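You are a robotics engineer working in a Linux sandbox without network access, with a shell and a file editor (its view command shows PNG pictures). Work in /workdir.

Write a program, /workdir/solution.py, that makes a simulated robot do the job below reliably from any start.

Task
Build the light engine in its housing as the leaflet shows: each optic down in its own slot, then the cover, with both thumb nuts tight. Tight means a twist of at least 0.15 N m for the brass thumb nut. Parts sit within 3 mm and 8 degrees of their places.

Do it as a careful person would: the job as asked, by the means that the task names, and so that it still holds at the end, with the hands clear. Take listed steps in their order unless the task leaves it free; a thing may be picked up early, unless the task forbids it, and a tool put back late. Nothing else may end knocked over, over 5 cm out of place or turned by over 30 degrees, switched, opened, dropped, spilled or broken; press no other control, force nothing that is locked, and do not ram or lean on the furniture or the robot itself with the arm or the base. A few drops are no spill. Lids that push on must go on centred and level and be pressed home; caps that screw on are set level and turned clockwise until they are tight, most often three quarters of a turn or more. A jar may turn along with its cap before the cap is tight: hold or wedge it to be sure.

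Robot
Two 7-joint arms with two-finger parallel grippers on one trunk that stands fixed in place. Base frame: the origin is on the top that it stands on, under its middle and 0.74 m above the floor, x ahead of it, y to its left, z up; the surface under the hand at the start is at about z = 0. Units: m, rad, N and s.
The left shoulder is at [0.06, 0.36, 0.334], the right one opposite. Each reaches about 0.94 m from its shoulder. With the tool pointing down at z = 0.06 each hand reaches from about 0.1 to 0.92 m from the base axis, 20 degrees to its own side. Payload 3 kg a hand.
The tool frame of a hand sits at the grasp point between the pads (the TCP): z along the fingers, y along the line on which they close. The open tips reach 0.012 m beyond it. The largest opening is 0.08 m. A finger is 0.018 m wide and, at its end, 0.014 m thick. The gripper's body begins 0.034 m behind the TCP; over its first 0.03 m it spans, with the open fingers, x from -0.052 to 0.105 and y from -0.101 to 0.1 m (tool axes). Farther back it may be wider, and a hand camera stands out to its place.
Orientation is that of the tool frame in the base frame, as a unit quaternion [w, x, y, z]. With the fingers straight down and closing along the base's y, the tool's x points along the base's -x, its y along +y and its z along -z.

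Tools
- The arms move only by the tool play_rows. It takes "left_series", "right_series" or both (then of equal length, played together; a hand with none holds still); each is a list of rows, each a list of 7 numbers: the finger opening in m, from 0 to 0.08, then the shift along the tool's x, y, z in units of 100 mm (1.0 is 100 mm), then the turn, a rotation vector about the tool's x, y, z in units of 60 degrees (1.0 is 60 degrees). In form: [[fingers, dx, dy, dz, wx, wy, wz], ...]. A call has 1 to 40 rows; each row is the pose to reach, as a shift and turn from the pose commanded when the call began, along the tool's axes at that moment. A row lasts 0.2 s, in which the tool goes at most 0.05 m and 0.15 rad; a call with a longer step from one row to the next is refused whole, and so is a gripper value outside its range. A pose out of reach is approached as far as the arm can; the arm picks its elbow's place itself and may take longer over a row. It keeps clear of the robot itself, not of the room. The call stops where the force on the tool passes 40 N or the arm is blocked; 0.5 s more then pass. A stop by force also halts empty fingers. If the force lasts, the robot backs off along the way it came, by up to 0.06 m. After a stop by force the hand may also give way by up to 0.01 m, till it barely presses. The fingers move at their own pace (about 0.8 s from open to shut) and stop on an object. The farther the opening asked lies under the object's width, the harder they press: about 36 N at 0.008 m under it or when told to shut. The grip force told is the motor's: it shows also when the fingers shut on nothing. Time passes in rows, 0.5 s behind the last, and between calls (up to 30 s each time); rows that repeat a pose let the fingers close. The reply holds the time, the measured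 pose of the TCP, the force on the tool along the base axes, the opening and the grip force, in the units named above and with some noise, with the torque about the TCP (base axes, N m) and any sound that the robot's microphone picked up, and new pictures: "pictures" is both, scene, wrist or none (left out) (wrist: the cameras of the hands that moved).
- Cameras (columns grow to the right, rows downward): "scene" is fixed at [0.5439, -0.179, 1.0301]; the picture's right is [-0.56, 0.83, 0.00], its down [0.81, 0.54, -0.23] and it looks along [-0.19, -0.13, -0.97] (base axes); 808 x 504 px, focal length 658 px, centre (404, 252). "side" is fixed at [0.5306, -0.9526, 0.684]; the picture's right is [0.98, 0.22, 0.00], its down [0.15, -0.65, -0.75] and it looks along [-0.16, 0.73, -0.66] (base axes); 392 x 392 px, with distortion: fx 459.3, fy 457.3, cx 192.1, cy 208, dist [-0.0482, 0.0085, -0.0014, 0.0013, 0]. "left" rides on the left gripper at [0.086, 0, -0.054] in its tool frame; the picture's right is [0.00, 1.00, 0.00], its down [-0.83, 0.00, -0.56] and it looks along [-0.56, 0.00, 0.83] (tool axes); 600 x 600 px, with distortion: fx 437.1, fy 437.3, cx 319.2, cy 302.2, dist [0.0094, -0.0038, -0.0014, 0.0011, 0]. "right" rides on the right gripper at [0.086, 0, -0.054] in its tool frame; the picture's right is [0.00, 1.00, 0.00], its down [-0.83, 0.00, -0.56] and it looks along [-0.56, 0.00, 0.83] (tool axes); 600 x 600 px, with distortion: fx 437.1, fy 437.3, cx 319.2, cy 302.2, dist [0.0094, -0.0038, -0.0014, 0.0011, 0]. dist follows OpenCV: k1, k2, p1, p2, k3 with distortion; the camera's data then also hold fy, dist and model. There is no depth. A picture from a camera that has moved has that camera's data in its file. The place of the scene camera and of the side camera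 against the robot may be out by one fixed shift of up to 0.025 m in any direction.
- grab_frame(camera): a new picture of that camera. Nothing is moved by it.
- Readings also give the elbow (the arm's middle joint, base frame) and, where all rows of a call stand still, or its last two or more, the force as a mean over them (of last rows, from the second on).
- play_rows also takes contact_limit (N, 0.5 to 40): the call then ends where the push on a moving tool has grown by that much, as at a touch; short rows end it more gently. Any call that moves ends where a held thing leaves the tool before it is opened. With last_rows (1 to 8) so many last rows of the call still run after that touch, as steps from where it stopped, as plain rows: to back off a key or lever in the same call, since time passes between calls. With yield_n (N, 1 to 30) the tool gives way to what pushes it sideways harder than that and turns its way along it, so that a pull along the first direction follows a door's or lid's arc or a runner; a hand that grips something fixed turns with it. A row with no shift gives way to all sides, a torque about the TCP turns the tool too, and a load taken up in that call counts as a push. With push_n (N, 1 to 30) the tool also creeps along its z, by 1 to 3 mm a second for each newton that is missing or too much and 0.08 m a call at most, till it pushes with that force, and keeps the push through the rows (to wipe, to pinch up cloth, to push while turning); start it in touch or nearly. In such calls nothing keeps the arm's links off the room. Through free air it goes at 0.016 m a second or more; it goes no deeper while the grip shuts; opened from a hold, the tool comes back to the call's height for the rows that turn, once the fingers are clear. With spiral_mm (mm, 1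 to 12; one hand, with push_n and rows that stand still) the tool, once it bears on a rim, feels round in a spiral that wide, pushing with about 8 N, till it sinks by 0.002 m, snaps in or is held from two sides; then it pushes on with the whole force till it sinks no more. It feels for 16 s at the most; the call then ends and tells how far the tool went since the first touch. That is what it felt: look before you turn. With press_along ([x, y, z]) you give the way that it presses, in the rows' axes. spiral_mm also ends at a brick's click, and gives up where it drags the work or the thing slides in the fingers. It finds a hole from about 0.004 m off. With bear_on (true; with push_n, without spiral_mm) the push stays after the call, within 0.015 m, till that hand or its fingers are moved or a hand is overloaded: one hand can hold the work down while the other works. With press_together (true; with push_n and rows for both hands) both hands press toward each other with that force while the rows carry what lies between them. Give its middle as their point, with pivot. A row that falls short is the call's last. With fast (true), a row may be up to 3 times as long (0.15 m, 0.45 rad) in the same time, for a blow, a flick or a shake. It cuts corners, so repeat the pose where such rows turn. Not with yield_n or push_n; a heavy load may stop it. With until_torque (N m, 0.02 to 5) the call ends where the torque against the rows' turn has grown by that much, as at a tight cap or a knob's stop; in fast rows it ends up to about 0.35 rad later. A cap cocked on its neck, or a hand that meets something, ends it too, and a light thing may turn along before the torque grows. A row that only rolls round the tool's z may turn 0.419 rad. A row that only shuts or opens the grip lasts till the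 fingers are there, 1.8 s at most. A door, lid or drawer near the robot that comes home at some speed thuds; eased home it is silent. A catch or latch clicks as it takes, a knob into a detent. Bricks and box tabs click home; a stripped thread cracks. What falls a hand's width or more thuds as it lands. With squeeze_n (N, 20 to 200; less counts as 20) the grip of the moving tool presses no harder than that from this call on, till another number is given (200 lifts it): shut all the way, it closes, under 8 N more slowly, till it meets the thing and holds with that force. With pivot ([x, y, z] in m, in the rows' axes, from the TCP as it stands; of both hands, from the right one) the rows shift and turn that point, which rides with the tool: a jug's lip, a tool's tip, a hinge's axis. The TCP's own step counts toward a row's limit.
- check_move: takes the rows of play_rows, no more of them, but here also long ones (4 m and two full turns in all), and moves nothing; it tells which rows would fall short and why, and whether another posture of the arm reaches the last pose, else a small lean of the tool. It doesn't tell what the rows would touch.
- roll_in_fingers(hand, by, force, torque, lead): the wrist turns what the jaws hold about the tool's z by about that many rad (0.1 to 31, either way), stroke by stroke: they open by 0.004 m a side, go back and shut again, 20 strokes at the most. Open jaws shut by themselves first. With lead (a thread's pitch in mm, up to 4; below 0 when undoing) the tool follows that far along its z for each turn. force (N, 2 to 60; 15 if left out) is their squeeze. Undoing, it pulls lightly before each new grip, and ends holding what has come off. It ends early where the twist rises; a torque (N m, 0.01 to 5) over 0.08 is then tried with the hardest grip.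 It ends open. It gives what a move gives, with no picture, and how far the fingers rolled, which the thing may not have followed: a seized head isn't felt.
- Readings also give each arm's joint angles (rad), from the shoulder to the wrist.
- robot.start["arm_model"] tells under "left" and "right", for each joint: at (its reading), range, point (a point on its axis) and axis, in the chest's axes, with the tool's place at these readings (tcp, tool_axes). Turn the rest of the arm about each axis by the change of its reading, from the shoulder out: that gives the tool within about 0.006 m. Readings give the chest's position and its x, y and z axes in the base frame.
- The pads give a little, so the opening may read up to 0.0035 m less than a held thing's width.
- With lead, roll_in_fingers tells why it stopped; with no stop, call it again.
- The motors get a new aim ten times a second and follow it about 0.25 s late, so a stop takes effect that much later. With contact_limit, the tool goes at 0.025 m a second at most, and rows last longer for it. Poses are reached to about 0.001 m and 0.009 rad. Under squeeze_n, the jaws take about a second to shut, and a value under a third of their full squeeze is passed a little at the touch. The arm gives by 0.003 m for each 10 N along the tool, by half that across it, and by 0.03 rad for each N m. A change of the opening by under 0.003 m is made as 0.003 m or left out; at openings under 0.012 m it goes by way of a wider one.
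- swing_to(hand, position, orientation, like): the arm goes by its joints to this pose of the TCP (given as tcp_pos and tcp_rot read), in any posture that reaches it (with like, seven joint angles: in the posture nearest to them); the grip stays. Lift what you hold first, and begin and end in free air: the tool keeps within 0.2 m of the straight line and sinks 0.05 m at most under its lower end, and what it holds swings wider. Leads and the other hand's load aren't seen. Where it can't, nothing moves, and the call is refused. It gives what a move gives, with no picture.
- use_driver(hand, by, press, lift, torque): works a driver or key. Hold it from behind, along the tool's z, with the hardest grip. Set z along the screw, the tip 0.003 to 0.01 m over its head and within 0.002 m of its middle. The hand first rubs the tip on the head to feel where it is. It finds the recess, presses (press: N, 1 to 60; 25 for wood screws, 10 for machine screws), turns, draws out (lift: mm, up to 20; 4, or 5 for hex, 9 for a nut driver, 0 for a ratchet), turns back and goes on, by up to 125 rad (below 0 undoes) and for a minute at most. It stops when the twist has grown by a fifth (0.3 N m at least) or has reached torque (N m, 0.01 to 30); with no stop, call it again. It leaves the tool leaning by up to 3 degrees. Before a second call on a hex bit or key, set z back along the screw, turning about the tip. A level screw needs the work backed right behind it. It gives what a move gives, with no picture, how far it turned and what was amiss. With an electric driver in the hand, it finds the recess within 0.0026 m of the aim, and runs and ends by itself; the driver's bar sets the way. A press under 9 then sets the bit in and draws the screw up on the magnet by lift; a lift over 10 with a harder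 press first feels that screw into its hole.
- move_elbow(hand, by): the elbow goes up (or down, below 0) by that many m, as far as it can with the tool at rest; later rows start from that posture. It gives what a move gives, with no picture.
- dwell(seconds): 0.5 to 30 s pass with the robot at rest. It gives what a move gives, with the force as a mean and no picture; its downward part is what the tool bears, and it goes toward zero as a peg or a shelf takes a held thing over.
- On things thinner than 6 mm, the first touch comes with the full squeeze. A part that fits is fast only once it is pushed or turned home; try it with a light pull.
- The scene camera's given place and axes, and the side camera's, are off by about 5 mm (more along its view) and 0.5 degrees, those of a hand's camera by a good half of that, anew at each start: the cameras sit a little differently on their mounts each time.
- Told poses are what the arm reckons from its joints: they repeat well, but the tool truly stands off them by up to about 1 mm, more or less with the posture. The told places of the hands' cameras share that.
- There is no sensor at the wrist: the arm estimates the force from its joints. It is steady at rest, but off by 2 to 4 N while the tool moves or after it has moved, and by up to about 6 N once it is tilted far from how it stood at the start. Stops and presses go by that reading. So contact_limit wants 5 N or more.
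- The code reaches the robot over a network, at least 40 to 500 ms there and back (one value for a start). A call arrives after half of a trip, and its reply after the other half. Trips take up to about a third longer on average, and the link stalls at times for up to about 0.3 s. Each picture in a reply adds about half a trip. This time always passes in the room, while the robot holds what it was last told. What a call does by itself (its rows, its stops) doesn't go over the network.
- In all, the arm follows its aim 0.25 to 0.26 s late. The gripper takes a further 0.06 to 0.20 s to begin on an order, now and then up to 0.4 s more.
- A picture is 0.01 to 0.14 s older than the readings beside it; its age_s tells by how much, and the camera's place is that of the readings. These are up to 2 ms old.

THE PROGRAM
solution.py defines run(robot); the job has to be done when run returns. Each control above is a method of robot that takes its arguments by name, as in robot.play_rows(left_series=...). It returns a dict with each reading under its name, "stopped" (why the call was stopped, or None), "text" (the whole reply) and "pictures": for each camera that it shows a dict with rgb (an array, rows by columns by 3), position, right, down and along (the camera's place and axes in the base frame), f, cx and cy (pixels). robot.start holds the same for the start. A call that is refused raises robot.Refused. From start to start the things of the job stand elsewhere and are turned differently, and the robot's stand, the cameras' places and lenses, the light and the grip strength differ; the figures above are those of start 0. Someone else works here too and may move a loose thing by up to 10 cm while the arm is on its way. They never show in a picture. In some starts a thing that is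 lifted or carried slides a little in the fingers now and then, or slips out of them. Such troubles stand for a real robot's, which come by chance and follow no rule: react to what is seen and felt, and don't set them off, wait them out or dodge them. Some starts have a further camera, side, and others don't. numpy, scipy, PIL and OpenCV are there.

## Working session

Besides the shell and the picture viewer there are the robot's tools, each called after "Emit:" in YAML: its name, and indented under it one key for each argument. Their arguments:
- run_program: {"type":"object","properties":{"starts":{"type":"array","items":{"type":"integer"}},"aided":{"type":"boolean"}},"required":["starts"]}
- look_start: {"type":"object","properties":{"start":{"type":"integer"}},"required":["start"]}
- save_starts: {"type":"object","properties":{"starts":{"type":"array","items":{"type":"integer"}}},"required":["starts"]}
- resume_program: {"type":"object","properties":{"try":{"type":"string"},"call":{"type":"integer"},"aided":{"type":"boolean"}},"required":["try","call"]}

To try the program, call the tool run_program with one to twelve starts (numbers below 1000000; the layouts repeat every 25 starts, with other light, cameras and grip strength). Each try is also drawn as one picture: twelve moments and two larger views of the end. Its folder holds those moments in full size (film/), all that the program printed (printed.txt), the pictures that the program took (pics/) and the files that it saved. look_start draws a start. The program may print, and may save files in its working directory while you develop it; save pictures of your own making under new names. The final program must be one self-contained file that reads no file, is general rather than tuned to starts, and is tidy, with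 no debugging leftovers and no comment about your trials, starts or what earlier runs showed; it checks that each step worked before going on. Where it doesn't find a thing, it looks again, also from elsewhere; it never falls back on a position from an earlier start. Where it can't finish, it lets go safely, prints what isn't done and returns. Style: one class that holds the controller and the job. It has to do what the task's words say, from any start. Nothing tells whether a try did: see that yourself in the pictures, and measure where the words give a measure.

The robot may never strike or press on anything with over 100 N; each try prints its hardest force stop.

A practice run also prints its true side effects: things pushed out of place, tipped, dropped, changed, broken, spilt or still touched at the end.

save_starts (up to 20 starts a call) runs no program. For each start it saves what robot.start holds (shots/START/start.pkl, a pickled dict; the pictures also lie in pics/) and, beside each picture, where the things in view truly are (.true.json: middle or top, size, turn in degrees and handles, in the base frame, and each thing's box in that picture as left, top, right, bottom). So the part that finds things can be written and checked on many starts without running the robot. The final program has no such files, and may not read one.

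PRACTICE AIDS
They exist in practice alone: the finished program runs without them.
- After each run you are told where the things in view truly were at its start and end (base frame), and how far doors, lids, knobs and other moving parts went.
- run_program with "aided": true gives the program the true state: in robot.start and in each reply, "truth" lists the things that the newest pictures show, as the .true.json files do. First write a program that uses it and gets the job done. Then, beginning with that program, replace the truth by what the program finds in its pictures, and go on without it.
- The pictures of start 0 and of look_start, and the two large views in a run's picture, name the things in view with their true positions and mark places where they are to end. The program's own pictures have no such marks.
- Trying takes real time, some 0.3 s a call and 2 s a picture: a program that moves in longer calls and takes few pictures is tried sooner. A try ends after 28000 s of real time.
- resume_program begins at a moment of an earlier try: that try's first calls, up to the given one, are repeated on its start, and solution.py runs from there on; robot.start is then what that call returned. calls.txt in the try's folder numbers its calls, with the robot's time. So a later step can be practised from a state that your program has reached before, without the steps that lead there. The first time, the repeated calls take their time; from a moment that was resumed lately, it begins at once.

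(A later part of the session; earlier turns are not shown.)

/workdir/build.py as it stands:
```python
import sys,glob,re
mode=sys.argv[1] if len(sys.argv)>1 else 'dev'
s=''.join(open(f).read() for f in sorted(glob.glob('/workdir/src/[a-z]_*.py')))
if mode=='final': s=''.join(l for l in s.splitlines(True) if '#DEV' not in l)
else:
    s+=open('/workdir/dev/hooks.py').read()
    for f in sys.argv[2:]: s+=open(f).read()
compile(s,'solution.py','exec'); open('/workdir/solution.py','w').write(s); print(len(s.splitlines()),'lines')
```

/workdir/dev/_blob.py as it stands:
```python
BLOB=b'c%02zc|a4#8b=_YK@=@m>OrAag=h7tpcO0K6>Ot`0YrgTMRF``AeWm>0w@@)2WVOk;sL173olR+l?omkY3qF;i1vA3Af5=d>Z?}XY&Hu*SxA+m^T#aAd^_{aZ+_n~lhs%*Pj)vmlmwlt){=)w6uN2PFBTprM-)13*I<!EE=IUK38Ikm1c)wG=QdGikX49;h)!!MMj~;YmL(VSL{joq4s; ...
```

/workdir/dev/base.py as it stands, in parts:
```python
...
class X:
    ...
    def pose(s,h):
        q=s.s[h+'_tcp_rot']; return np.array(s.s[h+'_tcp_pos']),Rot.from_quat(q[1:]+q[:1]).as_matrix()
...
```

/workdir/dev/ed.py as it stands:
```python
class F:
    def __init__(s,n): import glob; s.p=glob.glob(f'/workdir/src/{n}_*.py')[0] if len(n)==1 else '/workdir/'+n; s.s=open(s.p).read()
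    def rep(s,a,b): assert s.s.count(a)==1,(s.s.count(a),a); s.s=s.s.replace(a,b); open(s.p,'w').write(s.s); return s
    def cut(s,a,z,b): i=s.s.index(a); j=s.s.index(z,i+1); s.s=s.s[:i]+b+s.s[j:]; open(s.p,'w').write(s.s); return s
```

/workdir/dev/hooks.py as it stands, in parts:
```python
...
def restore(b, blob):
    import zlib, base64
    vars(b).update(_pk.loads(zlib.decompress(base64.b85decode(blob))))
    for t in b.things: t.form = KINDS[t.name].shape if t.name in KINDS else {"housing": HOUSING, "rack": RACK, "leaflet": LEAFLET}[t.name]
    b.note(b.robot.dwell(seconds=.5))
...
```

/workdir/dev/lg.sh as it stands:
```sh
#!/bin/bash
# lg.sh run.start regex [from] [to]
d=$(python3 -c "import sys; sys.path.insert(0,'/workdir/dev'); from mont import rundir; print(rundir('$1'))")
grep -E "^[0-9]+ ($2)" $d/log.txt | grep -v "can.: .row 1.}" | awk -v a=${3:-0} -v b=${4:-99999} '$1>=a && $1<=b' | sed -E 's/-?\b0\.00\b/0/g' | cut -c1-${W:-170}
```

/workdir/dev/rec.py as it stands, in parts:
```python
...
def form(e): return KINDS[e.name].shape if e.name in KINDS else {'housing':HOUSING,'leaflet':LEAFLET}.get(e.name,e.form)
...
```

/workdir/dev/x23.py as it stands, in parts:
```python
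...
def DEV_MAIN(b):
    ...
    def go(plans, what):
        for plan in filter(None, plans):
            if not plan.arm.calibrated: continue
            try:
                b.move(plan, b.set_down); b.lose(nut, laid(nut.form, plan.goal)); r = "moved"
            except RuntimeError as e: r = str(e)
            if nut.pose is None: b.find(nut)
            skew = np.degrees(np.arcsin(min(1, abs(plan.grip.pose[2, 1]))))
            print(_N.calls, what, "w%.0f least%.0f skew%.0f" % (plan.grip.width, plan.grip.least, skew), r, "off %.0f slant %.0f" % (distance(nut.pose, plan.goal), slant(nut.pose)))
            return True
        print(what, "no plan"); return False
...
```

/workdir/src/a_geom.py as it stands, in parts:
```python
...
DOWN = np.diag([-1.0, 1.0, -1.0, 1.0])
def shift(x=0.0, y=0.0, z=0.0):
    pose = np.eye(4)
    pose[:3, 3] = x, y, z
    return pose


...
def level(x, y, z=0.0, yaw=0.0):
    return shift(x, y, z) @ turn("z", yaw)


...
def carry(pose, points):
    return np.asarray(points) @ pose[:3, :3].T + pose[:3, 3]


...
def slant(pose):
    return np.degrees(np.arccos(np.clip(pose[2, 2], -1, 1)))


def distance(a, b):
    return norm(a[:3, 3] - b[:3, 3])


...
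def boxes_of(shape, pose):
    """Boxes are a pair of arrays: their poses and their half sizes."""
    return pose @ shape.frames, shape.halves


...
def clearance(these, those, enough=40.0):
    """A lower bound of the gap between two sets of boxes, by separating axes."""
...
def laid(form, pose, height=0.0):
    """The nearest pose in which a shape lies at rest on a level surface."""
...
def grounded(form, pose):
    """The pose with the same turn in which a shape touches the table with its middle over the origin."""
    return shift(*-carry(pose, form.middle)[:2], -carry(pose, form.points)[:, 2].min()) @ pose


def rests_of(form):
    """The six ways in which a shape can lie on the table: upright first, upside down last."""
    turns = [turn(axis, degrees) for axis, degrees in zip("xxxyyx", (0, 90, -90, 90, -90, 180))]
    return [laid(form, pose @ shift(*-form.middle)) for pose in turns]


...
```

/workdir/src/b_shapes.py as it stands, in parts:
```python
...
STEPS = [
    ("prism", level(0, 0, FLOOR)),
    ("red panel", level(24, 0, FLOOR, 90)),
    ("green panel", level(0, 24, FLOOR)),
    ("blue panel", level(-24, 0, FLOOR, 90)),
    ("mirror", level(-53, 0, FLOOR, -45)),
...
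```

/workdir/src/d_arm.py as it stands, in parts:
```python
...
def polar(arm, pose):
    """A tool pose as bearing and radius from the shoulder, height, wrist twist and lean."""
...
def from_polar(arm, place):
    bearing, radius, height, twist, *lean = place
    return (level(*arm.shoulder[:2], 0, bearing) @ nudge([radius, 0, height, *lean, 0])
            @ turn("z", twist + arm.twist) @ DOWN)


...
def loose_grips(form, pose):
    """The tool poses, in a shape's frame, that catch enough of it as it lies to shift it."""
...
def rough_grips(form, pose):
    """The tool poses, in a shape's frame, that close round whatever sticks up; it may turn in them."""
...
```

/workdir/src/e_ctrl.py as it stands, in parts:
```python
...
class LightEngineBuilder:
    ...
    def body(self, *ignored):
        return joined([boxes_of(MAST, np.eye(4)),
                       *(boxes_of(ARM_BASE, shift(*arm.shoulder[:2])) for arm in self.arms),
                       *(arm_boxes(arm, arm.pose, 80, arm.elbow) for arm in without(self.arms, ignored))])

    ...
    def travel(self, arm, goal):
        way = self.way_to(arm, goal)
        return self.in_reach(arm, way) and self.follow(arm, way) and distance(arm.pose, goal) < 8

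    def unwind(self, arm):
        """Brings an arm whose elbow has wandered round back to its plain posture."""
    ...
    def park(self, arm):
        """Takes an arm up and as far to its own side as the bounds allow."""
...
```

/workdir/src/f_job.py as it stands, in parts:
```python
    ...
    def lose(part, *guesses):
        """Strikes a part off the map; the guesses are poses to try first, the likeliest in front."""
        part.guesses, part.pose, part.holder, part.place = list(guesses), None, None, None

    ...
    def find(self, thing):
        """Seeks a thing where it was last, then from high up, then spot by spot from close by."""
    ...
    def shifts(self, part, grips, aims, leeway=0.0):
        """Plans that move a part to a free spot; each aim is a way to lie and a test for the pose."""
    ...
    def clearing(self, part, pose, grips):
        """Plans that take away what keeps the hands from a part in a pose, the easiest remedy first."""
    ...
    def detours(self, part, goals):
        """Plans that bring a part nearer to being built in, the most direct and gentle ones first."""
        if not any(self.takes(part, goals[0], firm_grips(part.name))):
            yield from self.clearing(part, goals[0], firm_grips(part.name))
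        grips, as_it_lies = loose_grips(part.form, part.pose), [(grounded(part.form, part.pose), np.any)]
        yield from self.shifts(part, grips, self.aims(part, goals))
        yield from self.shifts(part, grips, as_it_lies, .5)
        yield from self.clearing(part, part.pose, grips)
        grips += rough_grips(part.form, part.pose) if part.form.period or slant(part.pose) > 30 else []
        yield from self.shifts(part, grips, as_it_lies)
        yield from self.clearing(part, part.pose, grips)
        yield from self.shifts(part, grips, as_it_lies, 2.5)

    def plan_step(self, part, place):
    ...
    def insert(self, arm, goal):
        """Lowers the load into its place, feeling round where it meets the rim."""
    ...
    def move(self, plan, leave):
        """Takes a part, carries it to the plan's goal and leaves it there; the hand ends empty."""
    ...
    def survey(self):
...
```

```bash
cd /workdir; cat dev/blob.py dev/x11.py; cat dev/dry7.py | head -50; cat dev/dry8.sh; sed -n 1,60p dev/dry.py
```

```text
# blob.py run.start call  -> dev/_blob.py
import sys,pickle,zlib,base64; sys.path.insert(0,'/workdir/dev')
from mont import rundir
S=pickle.load(open(rundir(sys.argv[1])+'/snap.pkl','rb')); c=int(sys.argv[2])
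if c not in S: print(sorted(S)); sys.exit(1)
open('/workdir/dev/_blob.py','w').write('BLOB=%r\n'%base64.b85encode(zlib.compress(S[c])))
# go on with the job from a snapshot
def DEV_MAIN(b):
    fresh = [dict(vars(a)) for a in b.arms]
    restore(b, BLOB)
    for a, f in zip(b.arms, fresh):
        for k in ("wrist_middle", "wrist_sense"): setattr(a, k, f[k])
        a.by_wall = a is not b.main
        if not hasattr(a, "housing"): a.housing = b.housing.pose
    for t in b.parts:
        if t.place is not None: t.place = next(p for n, p in STEPS if np.allclose(p, t.place))
        if t.holder is not None: t.holder = t.home
    b.survey = b.inspect = lambda: None
    b.build()
# a nut that rolled till it met something
import sys; sys.path.insert(0,'/workdir/dev')
from dry import *
def state(i):
    rng=np.random.default_rng(i); b=make(i%25)
    for name,place in STEPS[:-1]:
        p=next(p for p in b.parts if p.name==name and p.place is None); p.place=place; p.holder=None; p.pose=b.housing.pose@place
    nut=next(p for p in b.parts if p.place is None)
    obst=joined([b.clutter(nut),b.body(*b.arms)])
    pts=nut.form.points
    def gap(T):
        P=carry(T,pts); loc=np.einsum('bij,bpi->bpj',obst[0][:,:3,:3],P[None]-obst[0][:,None,:3,3])
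        return (np.abs(loc)-obst[1][:,None]).max(axis=2).min()
    while True:
        a=nut.pose[:2,3]; z=(b.housing.pose@STEPS[-1-i%2][1])[:2,3]; p=a+(z-a)*rng.uniform()
        yaw=rng.uniform(0,360); T=level(*p,0,yaw)@rests_of(nut.form)[1]
        if gap(T)<2: continue
        d=turn('z',yaw)[:3,0]*rng.choice([-1,1]); s=0
        while gap(T)>.3 and s<300: g=max(gap(T)*.9,.2); T=shift(*d*g)@T; s+=g
        if s<300 and carry(inv(b.housing.pose),T[:3,3])[1]<400: break
    nut.pose=T; nut.exact=True
    near=min([(clearance(boxes_of(nut.form,T),boxes_of(t.form,t.pose)),t.name) for t in b.things[:3]]+[(clearance(boxes_of(nut.form,T),b.body(*b.arms)),'body')])[1]
    return b,nut,near
if __name__=='__main__':
  for i in eval(sys.argv[1]):
    b,part,near=state(i); t=time.time(); L.clear()
    try:
        pl,_=b.plan_step(part,STEPS[-1][1]); out='>%.0f(%.0f,w%.0f,least%.0f) cost %.0f %s'%(slant(pl.goal),slant(pl.tool@DOWN),pl.grip.width,pl.grip.least,pl.cost,'' if pl.arm is b.main else '*')
    except RuntimeError as x: out='FAIL'
    print(i,near,'%.0fs'%(time.time()-t),[l[3] for l in L if l[0]=='takes'],out,flush=True)
#!/bin/bash
cd /workdir; export OMP_NUM_THREADS=1 OPENBLAS_NUM_THREADS=1
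timeout 560 python3 dev/dry7.py "list($1)[0::2]" $2 > /tmp/a.txt 2>&1 &  timeout 560 python3 dev/dry7.py "list($1)[1::2]" $2 > /tmp/b.txt 2>&1; wait; sort -n /tmp/a.txt /tmp/b.txt
# kinematic dry run of the planner on the saved layouts
import sys,glob,pickle,time,os
os.environ['OMP_NUM_THREADS']='1'
L=[]
def log(*a): L.append(a)
def snap(b): pass
class _N: t=0
exec(''.join(l for f in sorted(glob.glob('/workdir/src/[a-z]_*.py')) for l in open(f)))
np.set_printoptions(precision=1,suppress=True,linewidth=170)
def ps(T):
    e=Rotation.from_matrix(T[:3,:3]).as_euler('xyz',degrees=True); return '[%.0f %.0f %.0f | %.0f %.0f %.0f]'%(*T[:3,3],*e)
class Dry(LightEngineBuilder):
    rows=0
    def play(s,arm,poses,**k):
        arm.pose=poses[-1]; arm.elbow=posture(arm,arm.pose).elbow; arm.opening=max(arm.gap,getattr(s,'w',0)) if len(poses)==1 or not arm.gap else arm.gap; s.rows+=len(poses)+4; return True
    def in_reach(s,arm,*a): return all(a)
    def look(s,arm): return None
    def approach(s,plan): plan.arm.gap=80.; s.travel(plan.arm,plan.tool@shift(z=-STAND_OFF))
    def move(s,plan,leave): s.w=plan.grip.width; plan.final=leave==s.build_in; s.plans.append((plan.part.name,plan,L[-1])); return super().move(plan,leave)
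    def lose(s,p,*g): p.pose=g[0]; p.holder=p.place=None
    def sight_place(s,arm,g): return g
    def insert(s,arm,g): s.lower(arm,g,0)
    def tighten(s,*a): return True
    def look_at(s,*a): return None
    def check_seat(s,*a): return True
    def unwind(s,a): pass
    def swing(s,*a): pass
    def calibrate(s,a): a.calibrated=True
LAY=pickle.load(open('/workdir/dev/layouts.pkl','rb'))
def make(n):
    b=Dry(Record(start=pickle.load(open(f'/workdir/shots/{n}/start.pkl','rb')),Refused=KeyError)); b.plans=[]
    for t,p in zip(b.things,LAY[n]): t.pose=p if p is not None else LAY[n][0]@shift(-400,100)
    b.main=min(b.arms,key=lambda arm:norm(arm.shoulder-b.housing.pose[:3,3]))
    b.other(b.main).by_wall=True
    for arm in b.arms: b.play(arm,[from_polar(arm,(polar(arm,arm.pose)[0],330,560,-arm.twist,0,0))])
    b.take_over(b.main); b.main.calibrated=True; return b
if __name__=='__main__':
    sel=[STEPS[int(i)] for i in sys.argv[2].split(',')] if len(sys.argv)>2 else STEPS
    for n in eval(sys.argv[1]):
        b=make(n); t=time.time(); out=[]
        for step in STEPS:
            name,place=step; part=next(p for p in b.parts if p.name==name and p.place is None); k=len(b.plans)
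            if any(step is x for x in sel):
                try:
                    for _ in range(6):
                        if part.place is None: b.advance(part,place)
                    if part.place is None: raise RuntimeError('loop')
                except RuntimeError as e: out.append('FAIL:'+name)
            if part.place is None: part.place=place; part.holder=None; part.pose=b.housing.pose@place; b.active.load=None
            for nm,pl,lg in b.plans[k:]:
                if not pl.final or lg[3]>45 or pl.arm is not b.main: out.append('%s%s%s:%.0f'%(nm[:5],'' if pl.final else '>','' if pl.arm is b.main else '*',lg[3]))
        print(n,'%.0fs'%(time.time()-t),*out,flush=True)
```

```bash
cd /workdir; cat dev/hooks.py | head -70; grep -n "def rests_of" -A22 src/*.py | cut -d- -f2- | head -40
```

```text
# ---- development hooks
import pickle as _pk, time as _tm, traceback as _tb
_REC = []; _N = Record(calls=0, pic=0, t=0.0, t0=_tm.process_time(), truth=None)
_LOG = open("log.txt", "w")
def _f(a):
    if isinstance(a, (float, np.floating)): return "%.2f" % a
    if isinstance(a, np.ndarray): return ps(a) if a.shape == (4, 4) else "[" + " ".join("%.2f" % x for x in a.ravel()) + "]"
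    return str(a)
def log(*a):
    _LOG.write("%d %s\n" % (_N.calls, " ".join(map(_f, a)))); _LOG.flush()
def ps(T):
    e = Rotation.from_matrix(T[:3, :3]).as_euler('xyz', degrees=True); return '[%.2f %.2f %.2f | %.2f %.2f %.2f]' % (*T[:3, 3], *e)
def _slim(v):
    return Record(**{k: x for k, x in vars(v).items() if k not in ("image", "mask")})
_fit0, _detect0, _view0 = fit, detect, LightEngineBuilder.view_of
def _name(form):
    for n, k in KINDS.items():
        if k.shape is form: return n
    return "housing" if form is HOUSING else "leaflet" if form is LEAFLET else "rack"
def fit(views, form, pose, slack, covered):
    r = _fit0(views, form, pose, slack, covered)
    _REC.append(Record(op="fit", call=views[-1].call if views else -1, name=_name(form), views=[_slim(v) for v in views], form=form if _name(form) == "rack" else None, pose=pose, slack=slack, covered=tuple(c.astype(np.float32) for c in covered), out=r.pose, support=r.support, count=r.count))
    return r
def detect(view, form, centre, radius, covered, *a):
    r = _detect0(view, form, centre, radius, covered, *a)
    _REC.append(Record(op="detect", call=view.call, name=_name(form), views=[_slim(view)], form=form if _name(form) == "rack" else None, centre=centre, radius=radius, covered=tuple(c.astype(np.float32) for c in covered), args=a, out=r))
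    return r
def _view(self, picture, arm=None):
    v = _view0(self, picture, arm); v.call = _N.calls; v.sum = int(v.image.astype(np.int64).sum()); v.tool = arm.pose if arm else None
    return v
LightEngineBuilder.view_of = _view
class _Spy:
    def __init__(s, r): s.r = r; s.start = r.start; s.Refused = r.Refused
    def __getattr__(s, n):
        def call(**k):
            _N.calls += 1
            try: r = getattr(s.r, n)(**k)
            except s.r.Refused as e:
                log("REFUSED", n, str(e)[:200]); raise
            if r.get("stopped"): log("STOP", "touch" if "as much as was asked" in r["stopped"] else r["stopped"])
            if n == "check_move" and "short" in r["text"]: log("short", r["text"][r["text"].find("("):][:120])
            if n == "roll_in_fingers": log("roll", r["fingers rolled"], r["strokes"], r.get("heard", ""), [l for l in r["text"].splitlines() if "leant" in l or "so far" in l])
            elif n != "check_move" and n != "grab_frame" and not (n == "move_elbow" and "leant" not in r["text"]):
                x = {a: b for a, b in r.items() if a not in s.start and "mean" not in a and "so far" not in a and "allow" not in a and "stopped in" not in a}
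                if x: log("extra", x)
            _N.t = r.get("time", _N.t); _N.truth = r.get("truth") or _N.truth
            return r
        return call
_SNAP = {}
def snap(b):
    forms = [t.form for t in b.things]
    for t in b.things: t.form = None
    _SNAP[_N.calls] = _pk.dumps({k: v for k, v in vars(b).items() if k not in ("robot", "failures", "beyond") and not callable(v)})
    for t, f in zip(b.things, forms): t.form = f
def restore(b, blob):
    import zlib, base64
    vars(b).update(_pk.loads(zlib.decompress(base64.b85decode(blob))))
    for t in b.things: t.form = KINDS[t.name].shape if t.name in KINDS else {"housing": HOUSING, "rack": RACK, "leaflet": LEAFLET}[t.name]
    b.note(b.robot.dwell(seconds=.5))
def run(robot):
    b = LightEngineBuilder(_Spy(robot))
    try: DEV_MAIN(b) if "DEV_MAIN" in globals() else b.build()
    except Exception: log("CRASH", _tb.format_exc()); print(_tb.format_exc().splitlines()[-1])
    log("END sim", _N.t, "cpu", _tm.process_time() - _N.t0, "wall", getattr(_N, "wall", 0))
    _pk.dump(_SNAP, open("snap.pkl", "wb"))
    _pk.dump(_REC, open("rec.pkl", "wb"))
_found0 = LightEngineBuilder.put_found
def _found(self, part, pose):
src/a_geom.py:137:def rests_of(form):
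138-    """The six ways in which a shape can lie on the table: upright first, upside down last."""
139-    turns = [turn(axis, degrees) for axis, degrees in zip("xxxyyx", (0, 90, -90, 90, -90, 180))]
140-    return [laid(form, pose @ shift(*-form.middle)) for pose in turns]
141-
142-
143-def tipped(form, rest):
144-    """A way to lie and, for a stubby shape, the poses on an edge from which it drops into it."""
145-    size = np.ptp(carry(rest, form.points), axis=0)
146-    leans = product("xy", (-13, 13)) if size.min() > .55 * size[2] else ()
147-    leaning = [turn(axis, degrees) @ rest for axis, degrees in leans]
148-    return [shift(z=-carry(pose, form.points)[:, 2].min()) @ pose for pose in (rest, *leaning)]
149-
150-
151-def sunk(form, pose, covered):
152-    """The pose in which a shape that sinks straight down meets a box or the table."""
153-    while (gap := min(lowest(*boxes_of(form, pose)), clearance(boxes_of(form, pose), covered))) > .5:
154-        pose = shift(z=-gap) @ pose
155-    return pose
156-
157-
158-def top_foremost(form, pose, before):
159-    """Of the two ends of a plain plate that has toppled, takes the one for its top that likely is."""
```

```bash
cd /workdir; python3 - <<'E'
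import sys; sys.path.insert(0,'dev')
from ed import F
F('d').rep('''def rough_grips(form, pose):''','''def rough_grips(form, pose, tilts=(0, 25, -25, 45, -45)):''').rep('''product(range(0, 360, 15), (0, 25, -25, 45, -45), offsets)''','''product(range(0, 360, 15), tilts, offsets)''')
E
cat > dev/x24.py <<'E'
# which grips does the robot accept for a nut that lies by the arm's foot (no handling)
def DEV_MAIN(b):
    seed = int(abs(b.robot.start["pictures"]["scene"]["position"][0]) * 1e5)
    restore(b, BLOB)
    for t in b.parts:
        if t.place is not None: t.place = next(p for n, p in STEPS if np.allclose(p, t.place))
    nut = next(p for p in b.parts if p.place is None); nut.guesses = []
    for arm in b.arms:
        b.travel(arm, from_polar(arm, (polar(arm, arm.pose)[0], 330, 560, -arm.twist, 0, 0)))
    for arm in b.arms: b.park(arm)
    rng = np.random.default_rng(seed)
    real = np.eye(4); real[:3, :3] = Rotation.from_euler("xyz", [-56, -21.62, 169.48], degrees=True).as_matrix(); real[:3, 3] = 173.54, -333.74, 6.35
    aslant = shift(*-carry(real, nut.form.middle) * (1, 1, 0)) @ real
    for k in range(11):
        while True:
            r, be, yaw, kind = rng.uniform(92, 150), rng.uniform(-70, 100), rng.uniform(0, 360), rng.integers(2)
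            T = level(*b.main.shoulder[:2], 0, be) @ level(r, 0, 0, yaw) @ (aslant if kind else rests_of(nut.form)[1])
            if clearance(boxes_of(nut.form, T), b.body(*b.arms)) > 0: break
        nut.pose = T if k else real; b.beyond = []; out = []
        as_it_lies = [(grounded(nut.form, nut.pose), np.any)]
        for name, grips in (("loose", loose_grips(nut.form, nut.pose)), ("rough", list(rough_grips(nut.form, nut.pose))), ("more", list(rough_grips(nut.form, nut.pose, (-32, 52, 58))))):
            c = _N.calls
            plan = next(filter(None, b.shifts(nut, grips, as_it_lies)), None)
            out.append("%s:%s(%d)" % (name, "%s%.0f" % (plan.arm.side[0], slant(plan.tool @ DOWN)) if plan else "-", _N.calls - c))
            if plan: break
        print("r%.0f b%.0f %s" % (r, be, "aslant" if kind else "side") if k else "real", *out)
E
python3 dev/blob.py 58.139 745 && python3 build.py dev dev/_blob.py dev/x24.py
```

```text
2137 lines
```

Emit:
run_program:
  starts: [14,39,64,89]

```text
start 14: the program ran to its end; ended at 160 s after 168 calls; force stops 0; side effects: none; picture: runs/059_start14/film.png
truly, at the start (base frame, m): ultraviolet filter middle [0.582, -0.378, 0.027], turned -78.0 degrees; lens array middle [0.488, -0.397, 0.027], turned -78.0 degrees; lens array middle [0.533, -0.455, 0.027], turned -78.0 degrees; polarising converter middle [0.627, -0.436, 0.027], turned -78.0 degrees; condenser middle [0.439, -0.475, 0.027], turned -78.0 degrees; yellow colour splitter middle [0.501, -0.462, 0.027], turned -78.0 degrees; pink colour splitter middle [0.519, -0.391, 0.027], turned -78.0 degrees; fold mirror middle [0.425, -0.411, 0.027], turned -78.0 degrees; fold mirror middle [0.595, -0.442, 0.027], turned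 -78.0 degrees; fold mirror middle [0.613, -0.371, 0.027], turned -78.0 degrees; relay lens middle [0.55, -0.384, 0.027], turned -78.0 degrees; blue picture panel middle [0.564, -0.449, 0.034], turned -78.0 degrees; green picture panel middle [0.456, -0.404, 0.034], turned -78.0 degrees; red picture panel middle [0.47, -0.468, 0.034], turned -78.0 degrees; cross prism middle [0.229, -0.416, 0.017], turned 65.0 degrees; flanged objective middle [0.161, -0.246, 0.02], turned -81.0 degrees
truly, at the end (base frame, m): ultraviolet filter middle [0.582, -0.378, 0.027], turned -78.0 degrees; lens array middle [0.488, -0.397, 0.027], turned -78.0 degrees; lens array middle [0.533, -0.455, 0.027], turned -78.0 degrees; polarising converter middle [0.627, -0.436, 0.027], turned -78.0 degrees; condenser middle [0.439, -0.475, 0.027], turned -78.0 degrees; yellow colour splitter middle [0.501, -0.462, 0.027], turned -78.0 degrees; pink colour splitter middle [0.519, -0.391, 0.027], turned -78.0 degrees; fold mirror middle [0.425, -0.411, 0.027], turned -78.0 degrees; fold mirror middle [0.595, -0.442, 0.027], turned -78.0 degrees; fold mirror middle [0.613, -0.371, 0.027], turned -78.0 degrees; relay lens middle [0.55, -0.384, 0.027], turned -78.0 degrees; blue picture panel middle [0.564, -0.449, 0.034], turned -78.0 degrees; green picture panel middle [0.456, -0.404, 0.034], turned -78.0 degrees; red picture panel middle [0.47, -0.468, 0.034], turned -78.0 degrees; cross prism middle [0.229, -0.416, 0.017], turned 65.0 degrees; flanged objective middle [0.161, -0.246, 0.02], turned -81.0 degrees
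real loose:-(0) rough:-(15) more:l32(6)
r122 b1 side loose:-(0) rough:l25(19)
r126 b-3 side loose:-(1) rough:r45(15)
r107 b38 aslant loose:-(0) rough:-(10) more:-(8)
r131 b41 side loose:r44(4)
r131 b-4 side loose:-(1) rough:r45(16)
r112 b-31 aslant loose:-(0) rough:-(3) more:r52(6)
r117 b2 side loose:-(1) rough:-(12) more:l32(5)
r118 b44 aslant loose:-(4) rough:-(15) more:l32(3)
r96 b5 side loose:-(0) rough:-(3) more:-(2)
r131 b81 side loose:-(0) rough:r45(8)

start 39: the program ran to its end; ended at 168 s after 124 calls; force stops 0; side effects: none; picture: runs/059_start39/film.png
truly, at the start (base frame, m): ultraviolet filter middle [0.582, -0.378, 0.027], turned -78.0 degrees; lens array middle [0.488, -0.397, 0.027], turned -78.0 degrees; lens array middle [0.533, -0.455, 0.027], turned -78.0 degrees; polarising converter middle [0.627, -0.436, 0.027], turned -78.0 degrees; condenser middle [0.439, -0.475, 0.027], turned -78.0 degrees; yellow colour splitter middle [0.501, -0.462, 0.027], turned -78.0 degrees; pink colour splitter middle [0.519, -0.391, 0.027], turned -78.0 degrees; fold mirror middle [0.425, -0.411, 0.027], turned -78.0 degrees; fold mirror middle [0.595, -0.442, 0.027], turned -78.0 degrees; fold mirror middle [0.613, -0.371, 0.027], turned -78.0 degrees; relay lens middle [0.55, -0.384, 0.027], turned -78.0 degrees; blue picture panel middle [0.564, -0.449, 0.034], turned -78.0 degrees; green picture panel middle [0.456, -0.404, 0.034], turned -78.0 degrees; red picture panel middle [0.47, -0.468, 0.034], turned -78.0 degrees; cross prism middle [0.229, -0.416, 0.017], turned 65.0 degrees; flanged objective middle [0.161, -0.246, 0.02], turned -81.0 degrees
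truly, at the end (base frame, m): ultraviolet filter middle [0.582, -0.378, 0.027], turned -78.0 degrees; lens array middle [0.488, -0.397, 0.027], turned -78.0 degrees; lens array middle [0.533, -0.455, 0.027], turned -78.0 degrees; polarising converter middle [0.627, -0.436, 0.027], turned -78.0 degrees; condenser middle [0.439, -0.475, 0.027], turned -78.0 degrees; yellow colour splitter middle [0.501, -0.462, 0.027], turned -78.0 degrees; pink colour splitter middle [0.519, -0.391, 0.027], turned -78.0 degrees; fold mirror middle [0.425, -0.411, 0.027], turned -78.0 degrees; fold mirror middle [0.595, -0.442, 0.027], turned -78.0 degrees; fold mirror middle [0.613, -0.371, 0.027], turned -78.0 degrees; relay lens middle [0.55, -0.384, 0.027], turned -78.0 degrees; blue picture panel middle [0.564, -0.449, 0.034], turned -78.0 degrees; green picture panel middle [0.456, -0.404, 0.034], turned -78.0 degrees; red picture panel middle [0.47, -0.468, 0.034], turned -78.0 degrees; cross prism middle [0.229, -0.416, 0.017], turned 65.0 degrees; flanged objective middle [0.161, -0.246, 0.02], turned -81.0 degrees
real loose:-(0) rough:-(15) more:l32(6)
r136 b99 side loose:r50(3)
r130 b37 side loose:-(7) rough:r45(13)
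r99 b-20 aslant loose:-(0) rough:-(3) more:-(5)
r126 b95 aslant loose:-(0) rough:r45(5)
r119 b-44 side loose:r50(2)
r121 b81 side loose:-(2) rough:-(7) more:-(6)
r146 b20 side loose:-(4) rough:l25(17)
r136 b54 side loose:r43(10)
r141 b-30 aslant loose:r45(2)
r124 b92 aslant loose:-(0) rough:r45(6)

start 64: the program ran to its end; ended at 166 s after 99 calls; force stops 0; side effects: none; picture: runs/059_start64/film.png
truly, at the start (base frame, m): ultraviolet filter middle [0.582, -0.378, 0.027], turned -78.0 degrees; lens array middle [0.488, -0.397, 0.027], turned -78.0 degrees; lens array middle [0.533, -0.455, 0.027], turned -78.0 degrees; polarising converter middle [0.627, -0.436, 0.027], turned -78.0 degrees; condenser middle [0.439, -0.475, 0.027], turned -78.0 degrees; yellow colour splitter middle [0.501, -0.462, 0.027], turned -78.0 degrees; pink colour splitter middle [0.519, -0.391, 0.027], turned -78.0 degrees; fold mirror middle [0.425, -0.411, 0.027], turned -78.0 degrees; fold mirror middle [0.595, -0.442, 0.027], turned -78.0 degrees; fold mirror middle [0.613, -0.371, 0.027], turned -78.0 degrees; relay lens middle [0.55, -0.384, 0.027], turned -78.0 degrees; blue picture panel middle [0.564, -0.449, 0.034], turned -78.0 degrees; green picture panel middle [0.456, -0.404, 0.034], turned -78.0 degrees; red picture panel middle [0.47, -0.468, 0.034], turned -78.0 degrees; cross prism middle [0.229, -0.416, 0.017], turned 65.0 degrees; flanged objective middle [0.161, -0.246, 0.02], turned -81.0 degrees
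truly, at the end (base frame, m): ultraviolet filter middle [0.582, -0.378, 0.027], turned -78.0 degrees; lens array middle [0.488, -0.397, 0.027], turned -78.0 degrees; lens array middle [0.533, -0.455, 0.027], turned -78.0 degrees; polarising converter middle [0.627, -0.436, 0.027], turned -78.0 degrees; condenser middle [0.439, -0.475, 0.027], turned -78.0 degrees; yellow colour splitter middle [0.501, -0.462, 0.027], turned -78.0 degrees; pink colour splitter middle [0.519, -0.391, 0.027], turned -78.0 degrees; fold mirror middle [0.425, -0.411, 0.027], turned -78.0 degrees; fold mirror middle [0.595, -0.442, 0.027], turned -78.0 degrees; fold mirror middle [0.613, -0.371, 0.027], turned -78.0 degrees; relay lens middle [0.55, -0.384, 0.027], turned -78.0 degrees; blue picture panel middle [0.564, -0.449, 0.034], turned -78.0 degrees; green picture panel middle [0.456, -0.404, 0.034], turned -78.0 degrees; red picture panel middle [0.47, -0.468, 0.034], turned -78.0 degrees; cross prism middle [0.229, -0.416, 0.017], turned 65.0 degrees; flanged objective middle [0.161, -0.246, 0.02], turned -81.0 degrees
real loose:-(0) rough:-(15) more:-(7)
r96 b31 aslant loose:-(0) rough:-(1) more:-(0)
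r108 b17 side loose:-(0) rough:-(4) more:-(5)
r129 b-32 side loose:-(1) rough:r45(2)
r106 b62 aslant loose:-(0) rough:-(1) more:-(2)
r137 b-36 aslant loose:r43(3)
r122 b-8 side loose:-(3) rough:-(17) more:r52(4)
r124 b99 side loose:-(0) rough:r45(7)
r147 b-19 aslant loose:-(0) rough:r45(12)
r115 b98 aslant loose:-(0) rough:-(1) more:-(1)
r132 b-30 aslant loose:r51(2)

start 89: the program ran to its end; ended at 201 s after 169 calls; force stops 0; side effects: none; picture: runs/059_start89/film.png
truly, at the start (base frame, m): ultraviolet filter middle [0.582, -0.377, 0.027], turned -78.0 degrees; lens array middle [0.488, -0.397, 0.027], turned -78.0 degrees; lens array middle [0.533, -0.455, 0.027], turned -78.0 degrees; polarising converter middle [0.627, -0.435, 0.027], turned -78.0 degrees; condenser middle [0.439, -0.475, 0.027], turned -78.0 degrees; yellow colour splitter middle [0.501, -0.462, 0.027], turned -78.0 degrees; pink colour splitter middle [0.519, -0.391, 0.027], turned -78.0 degrees; fold mirror middle [0.425, -0.41, 0.027], turned -78.0 degrees; fold mirror middle [0.595, -0.442, 0.027], turned -78.0 degrees; fold mirror middle [0.613, -0.371, 0.027], turned -78.0 degrees; relay lens middle [0.55, -0.384, 0.027], turned -78.0 degrees; blue picture panel middle [0.564, -0.449, 0.034], turned -78.0 degrees; green picture panel middle [0.456, -0.404, 0.034], turned -78.0 degrees; red picture panel middle [0.47, -0.468, 0.034], turned -78.0 degrees; cross prism middle [0.229, -0.416, 0.017], turned 65.0 degrees; flanged objective middle [0.161, -0.246, 0.02], turned -81.0 degrees
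truly, at the end (base frame, m): ultraviolet filter middle [0.582, -0.377, 0.027], turned -78.0 degrees; lens array middle [0.488, -0.397, 0.027], turned -78.0 degrees; lens array middle [0.533, -0.455, 0.027], turned -78.0 degrees; polarising converter middle [0.627, -0.435, 0.027], turned -78.0 degrees; condenser middle [0.439, -0.475, 0.027], turned -78.0 degrees; yellow colour splitter middle [0.501, -0.462, 0.027], turned -78.0 degrees; pink colour splitter middle [0.519, -0.391, 0.027], turned -78.0 degrees; fold mirror middle [0.425, -0.41, 0.027], turned -78.0 degrees; fold mirror middle [0.595, -0.442, 0.027], turned -78.0 degrees; fold mirror middle [0.613, -0.371, 0.027], turned -78.0 degrees; relay lens middle [0.55, -0.384, 0.027], turned -78.0 degrees; blue picture panel middle [0.564, -0.449, 0.034], turned -78.0 degrees; green picture panel middle [0.456, -0.404, 0.034], turned -78.0 degrees; red picture panel middle [0.47, -0.468, 0.034], turned -78.0 degrees; cross prism middle [0.229, -0.416, 0.017], turned 65.0 degrees; flanged objective middle [0.161, -0.246, 0.02], turned -81.0 degrees
real loose:-(0) rough:-(15) more:-(7)
r131 b45 side loose:-(0) rough:l25(15)
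r141 b10 side loose:-(10) rough:l25(17)
r137 b95 side loose:r50(3)
r117 b-23 side loose:-(1) rough:-(9) more:r52(6)
r123 b43 side loose:-(10) rough:-(24) more:r52(2)
r145 b70 side loose:-(0) rough:r45(15)
r139 b-14 side loose:r44(5)
r116 b22 aslant loose:-(6) rough:-(7) more:-(1)
r126 b-54 side loose:r50(2)
r140 b56 side loose:r50(2)
```

```bash
cd /workdir; python3 - <<'E'
import sys; sys.path.insert(0,'dev')
from ed import F
F('d').rep('''def rough_grips(form, pose, tilts=(0, 25, -25, 45, -45)):''','''def rough_grips(form, pose):''').rep('''product(range(0, 360, 15), tilts, offsets)''','''product(range(0, 360, 15), (0, 25, -25, -32, 45, -45, 52, 58), offsets)''')
F('f').rep('''        yield from self.shifts(part, grips, as_it_lies)
        yield from self.clearing(part, part.pose, grips)
''','''        yield from self.shifts(part, grips, as_it_lies)
        yield from self.shifts(part, grips, as_it_lies, .5)
        yield from self.clearing(part, part.pose, grips)
''')
E
python3 dev/blob.py 58.139 745 && python3 build.py dev dev/_blob.py dev/x11.py; ls runs | grep 058_start139; sed -n 743,747p runs/058_start139/calls.txt | cut -c1-150
```

```text
2125 lines
058_start139
743 1331.7 s play_rows
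744 1333.1 s play_rows
745 1334.7 s play_rows
746 1334.8 s check_move
747 1337.6 s play_rows
```

Emit:
resume_program:
  try: "058_start139"
  call: 745

```text
start 139: the program ran to its end; ended at 1854 s after 138 calls; force stops 0; side effects: none; picture: runs/060_start139/film.png
truly, at the start (base frame, m): ultraviolet filter middle [0.582, -0.378, 0.027], turned -78.0 degrees; lens array middle [0.488, -0.397, 0.027], turned -78.0 degrees; lens array middle [0.533, -0.455, 0.027], turned -78.0 degrees; polarising converter middle [0.627, -0.436, 0.027], turned -78.0 degrees; condenser middle [0.439, -0.475, 0.027], turned -78.0 degrees; yellow colour splitter middle [0.501, -0.462, 0.027], turned -78.0 degrees; pink colour splitter middle [0.519, -0.391, 0.027], turned -78.0 degrees; fold mirror middle [0.425, -0.411, 0.027], turned -78.0 degrees; fold mirror middle [0.595, -0.442, 0.027], turned -78.0 degrees; fold mirror middle [0.613, -0.371, 0.027], turned -78.0 degrees; relay lens middle [0.55, -0.384, 0.027], turned -78.0 degrees; blue picture panel middle [0.564, -0.449, 0.034], turned -78.0 degrees; green picture panel middle [0.456, -0.404, 0.034], turned -78.0 degrees; red picture panel middle [0.47, -0.468, 0.034], turned -78.0 degrees; cross prism middle [0.229, -0.416, 0.017], turned 65.0 degrees; flanged objective middle [0.161, -0.246, 0.02], turned -81.0 degrees
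truly, at the end (base frame, m): ultraviolet filter middle [0.244, -0.065, 0.031], turned 45.0 degrees; lens array middle [0.261, -0.082, 0.031], turned 45.0 degrees; lens array middle [0.277, -0.099, 0.031], turned 45.0 degrees; polarising converter middle [0.295, -0.116, 0.031], turned 45.0 degrees; condenser middle [0.313, -0.134, 0.031], turned 45.0 degrees; yellow colour splitter middle [0.343, -0.165, 0.031], turned -90.0 degrees; pink colour splitter middle [0.381, -0.201, 0.031], turned -90.0 degrees; fold mirror middle [0.296, -0.212, 0.031], turned -90.0 degrees; fold mirror middle [0.418, -0.239, 0.031], turned -90.0 degrees; fold mirror middle [0.371, -0.287, 0.031], turned 0.0 degrees; relay lens middle [0.394, -0.264, 0.031], turned -45.0 degrees; blue picture panel middle [0.316, -0.233, 0.038], turned -135.0 degrees; green picture panel middle [0.35, -0.233, 0.038], turned -45.0 degrees; red picture panel middle [0.35, -0.266, 0.038], turned 45.0 degrees; cross prism middle [0.334, -0.25, 0.029], turned 45.0 degrees; flanged objective middle [0.296, -0.287, 0.032], turned -45.0 degrees
All optics sit in their slots, the cover is on and both thumb nuts are tight.
```

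```bash
cd /workdir; W=170 dev/lg.sh 60.139 "STEP|found|SETBACK|clearing|option|takes|gripped|END|nut 0"
```

```text
1 STEP nut
34 found nut slant 90 [337.19 384.34 10.68]   
38 takes nut 0 13
40 option right nut 50.52 [0 8.50 16.00 | 180.00 40.00 90.00] 23.00 [11, 789, 20, 110, -16, -48] [20, 492, 19, -5, 17, -21]
51 gripped 20.40 [0.20 -0.70 0.50] [0.72 -0.26 -0.01 | 0.19 0.25 0.19]
66 found nut slant 0 [89.43 180.53 8.06]   
72 option right nut 9.00 [0 0 16.50 | 180.00 0 150.00] 22 [21, 496, 17, -80, 0, 0] [14, 395, 71, -14, 0, 0]
81 gripped 21.80 [0.70 0.50 -0.50] [-0.10 -0.02 0.40 | -0.11 0.01 -0.44]
90 nut 0.96 198 [-0.74 -1.50 6.06 | 0 0 0] [0.30 -0.26 21.32 | 179.92 0.11 -116.99] [-0.396, 0.192, 0.56, 2.721, -0.368, 0.276, -1.899]
105 nut 0.97 198 [-0.91 -1.26 4.03 | 0 0 0] [0.36 0.69 19.92 | -179.99 -0.37 -124.95] [-0.272, 0.182, 0.45, 2.726, -0.326, 0.26, -1.784]
120 nut 0.97 196 [-0.82 -1.32 2.09 | 0 0 0] [0.02 -0.02 18.02 | -179.88 -0.07 -125.10] [-0.279, 0.19, 0.452, 2.724, -0.325, 0.255, -1.785]
129 nut 0.94 198 [-0.76 -1.51 1.64 | 0 0 0] [-0.18 0.34 17.42 | 179.81 0.06 -117.50] [-0.29, 0.194, 0.461, 2.721, -0.332, 0.262, -1.915]
134 nut 0.95 198 [-0.69 -1.38 1.63 | 0 0 0] [-0.69 0.31 17.72 | 179.72 -0.34 -116.63] [-0.276, 0.19, 0.447, 2.723, -0.344, 0.258, -1.918]
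138 END sim 1853.80 cpu 130.76 wall 0
```

View /workdir/runs/060_start139/film.png

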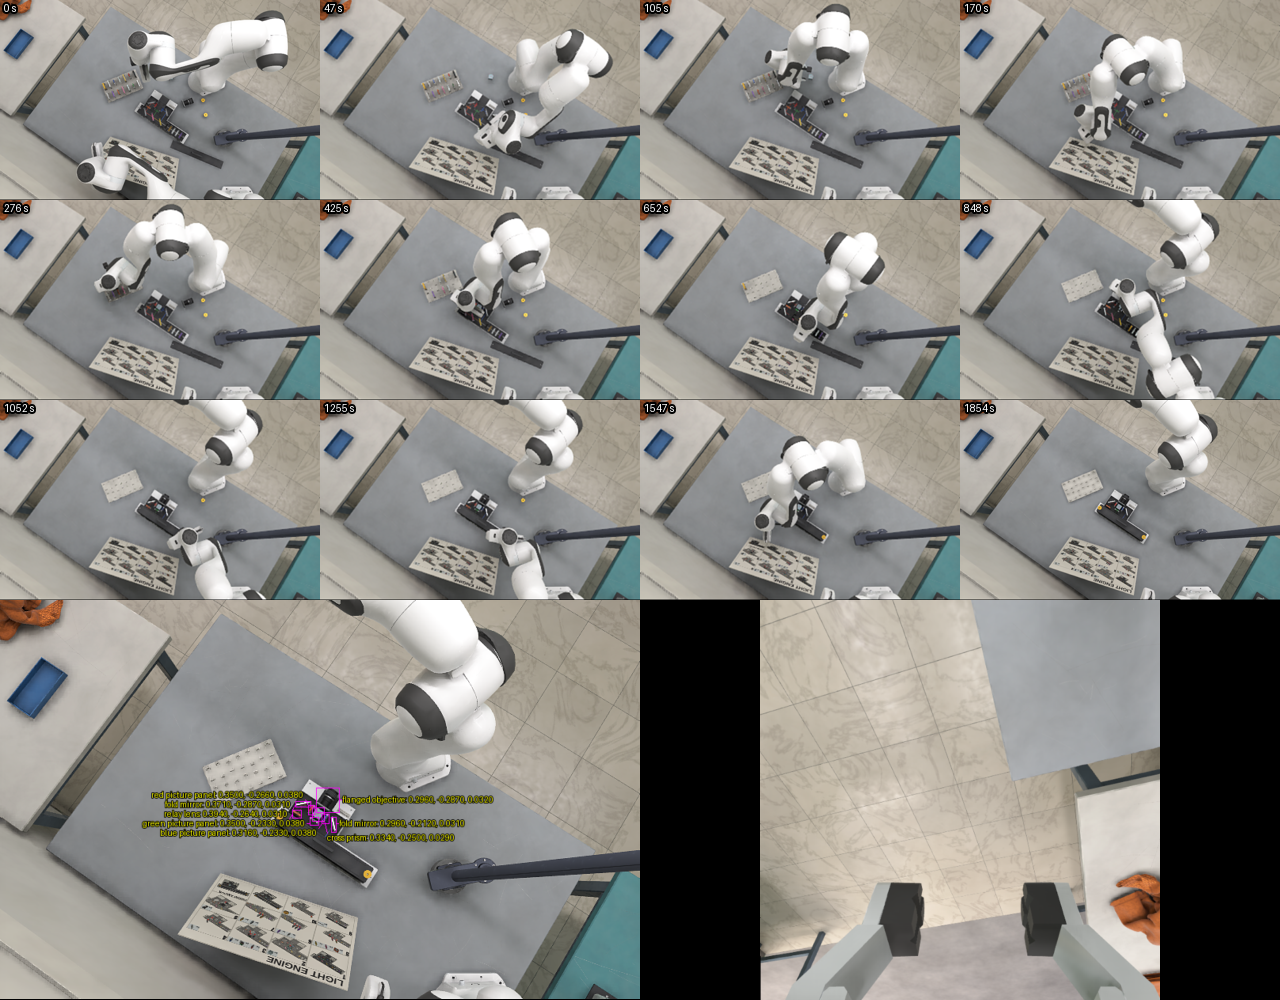

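```bash
cd /workdir; cat > dev/x25.py <<'E'
# steep rough grips on a lying nut, by the arm's foot where possible
def DEV_MAIN(b):
    b.survey()
    nut = max((p for p in b.parts if p.name == "nut"), key=lambda p: norm(p.pose[:2, 3] - b.main.shoulder[:2]))
    def go(plans, what):
        for plan in filter(None, plans):
            if not plan.arm.calibrated: continue
            try:
                b.move(plan, b.set_down); b.lose(nut, laid(nut.form, plan.goal)); r = "moved"
            except RuntimeError as e: r = str(e)
            if nut.pose is None: b.find(nut)
            skew = np.degrees(np.arcsin(min(1, abs(plan.grip.pose[2, 1]))))
            print(_N.calls, what, "tilt%.0f w%.0f skew%.0f" % (slant(plan.tool @ DOWN), plan.grip.width, skew), r, "off %.0f slant %.0f" % (distance(nut.pose, plan.goal), slant(nut.pose)))
            return True
        print(what, "no plan"); return False
    for want in (32, 52, 58):
        b.beyond = []; b.unwind(b.active)
        if not 40 < slant(nut.pose) < 120:
            go(b.shifts(nut, loose_grips(nut.form, nut.pose), [(r, np.any) for r in rests_of(nut.form)[1:5]]), "lay")
        grips = [g for g in rough_grips(nut.form, nut.pose) if abs(slant(nut.pose @ g.pose @ DOWN) - want) < 1]
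        go(b.shifts(nut, grips, [(grounded(nut.form, nut.pose), np.any)]), "steep %d of %d" % (want, len(grips)))
E
python3 build.py dev dev/x25.py; for r in 057 058; do for d in runs/${r}_start*; do grep -h " nut 0\.\| STEP nut\| END" $d/log.txt | grep -v "seek\|locate\|takes" | awk '{ if ($2=="nut") {h=$7} else if (h!="") {printf "%s ", h; h=""} }'; done; echo; done
```

```text
2132 lines
0.64 1.00 1.01 1.25 1.27 0.67 0.93 1.17 1.37 1.37 0.89 1.12 0.71 0.69 0.71 1.19 0.48 1.48 1.15 1.41 0.85 1.15 1.50 1.42 
0.72 1.55 0.99 1.25 1.34 1.00 1.32 1.73 1.10 1.22 0.64 1.30 1.14 1.36 1.55 0.96 1.51 1.05 0.95 1.43 1.32 0.34 1.05 
```

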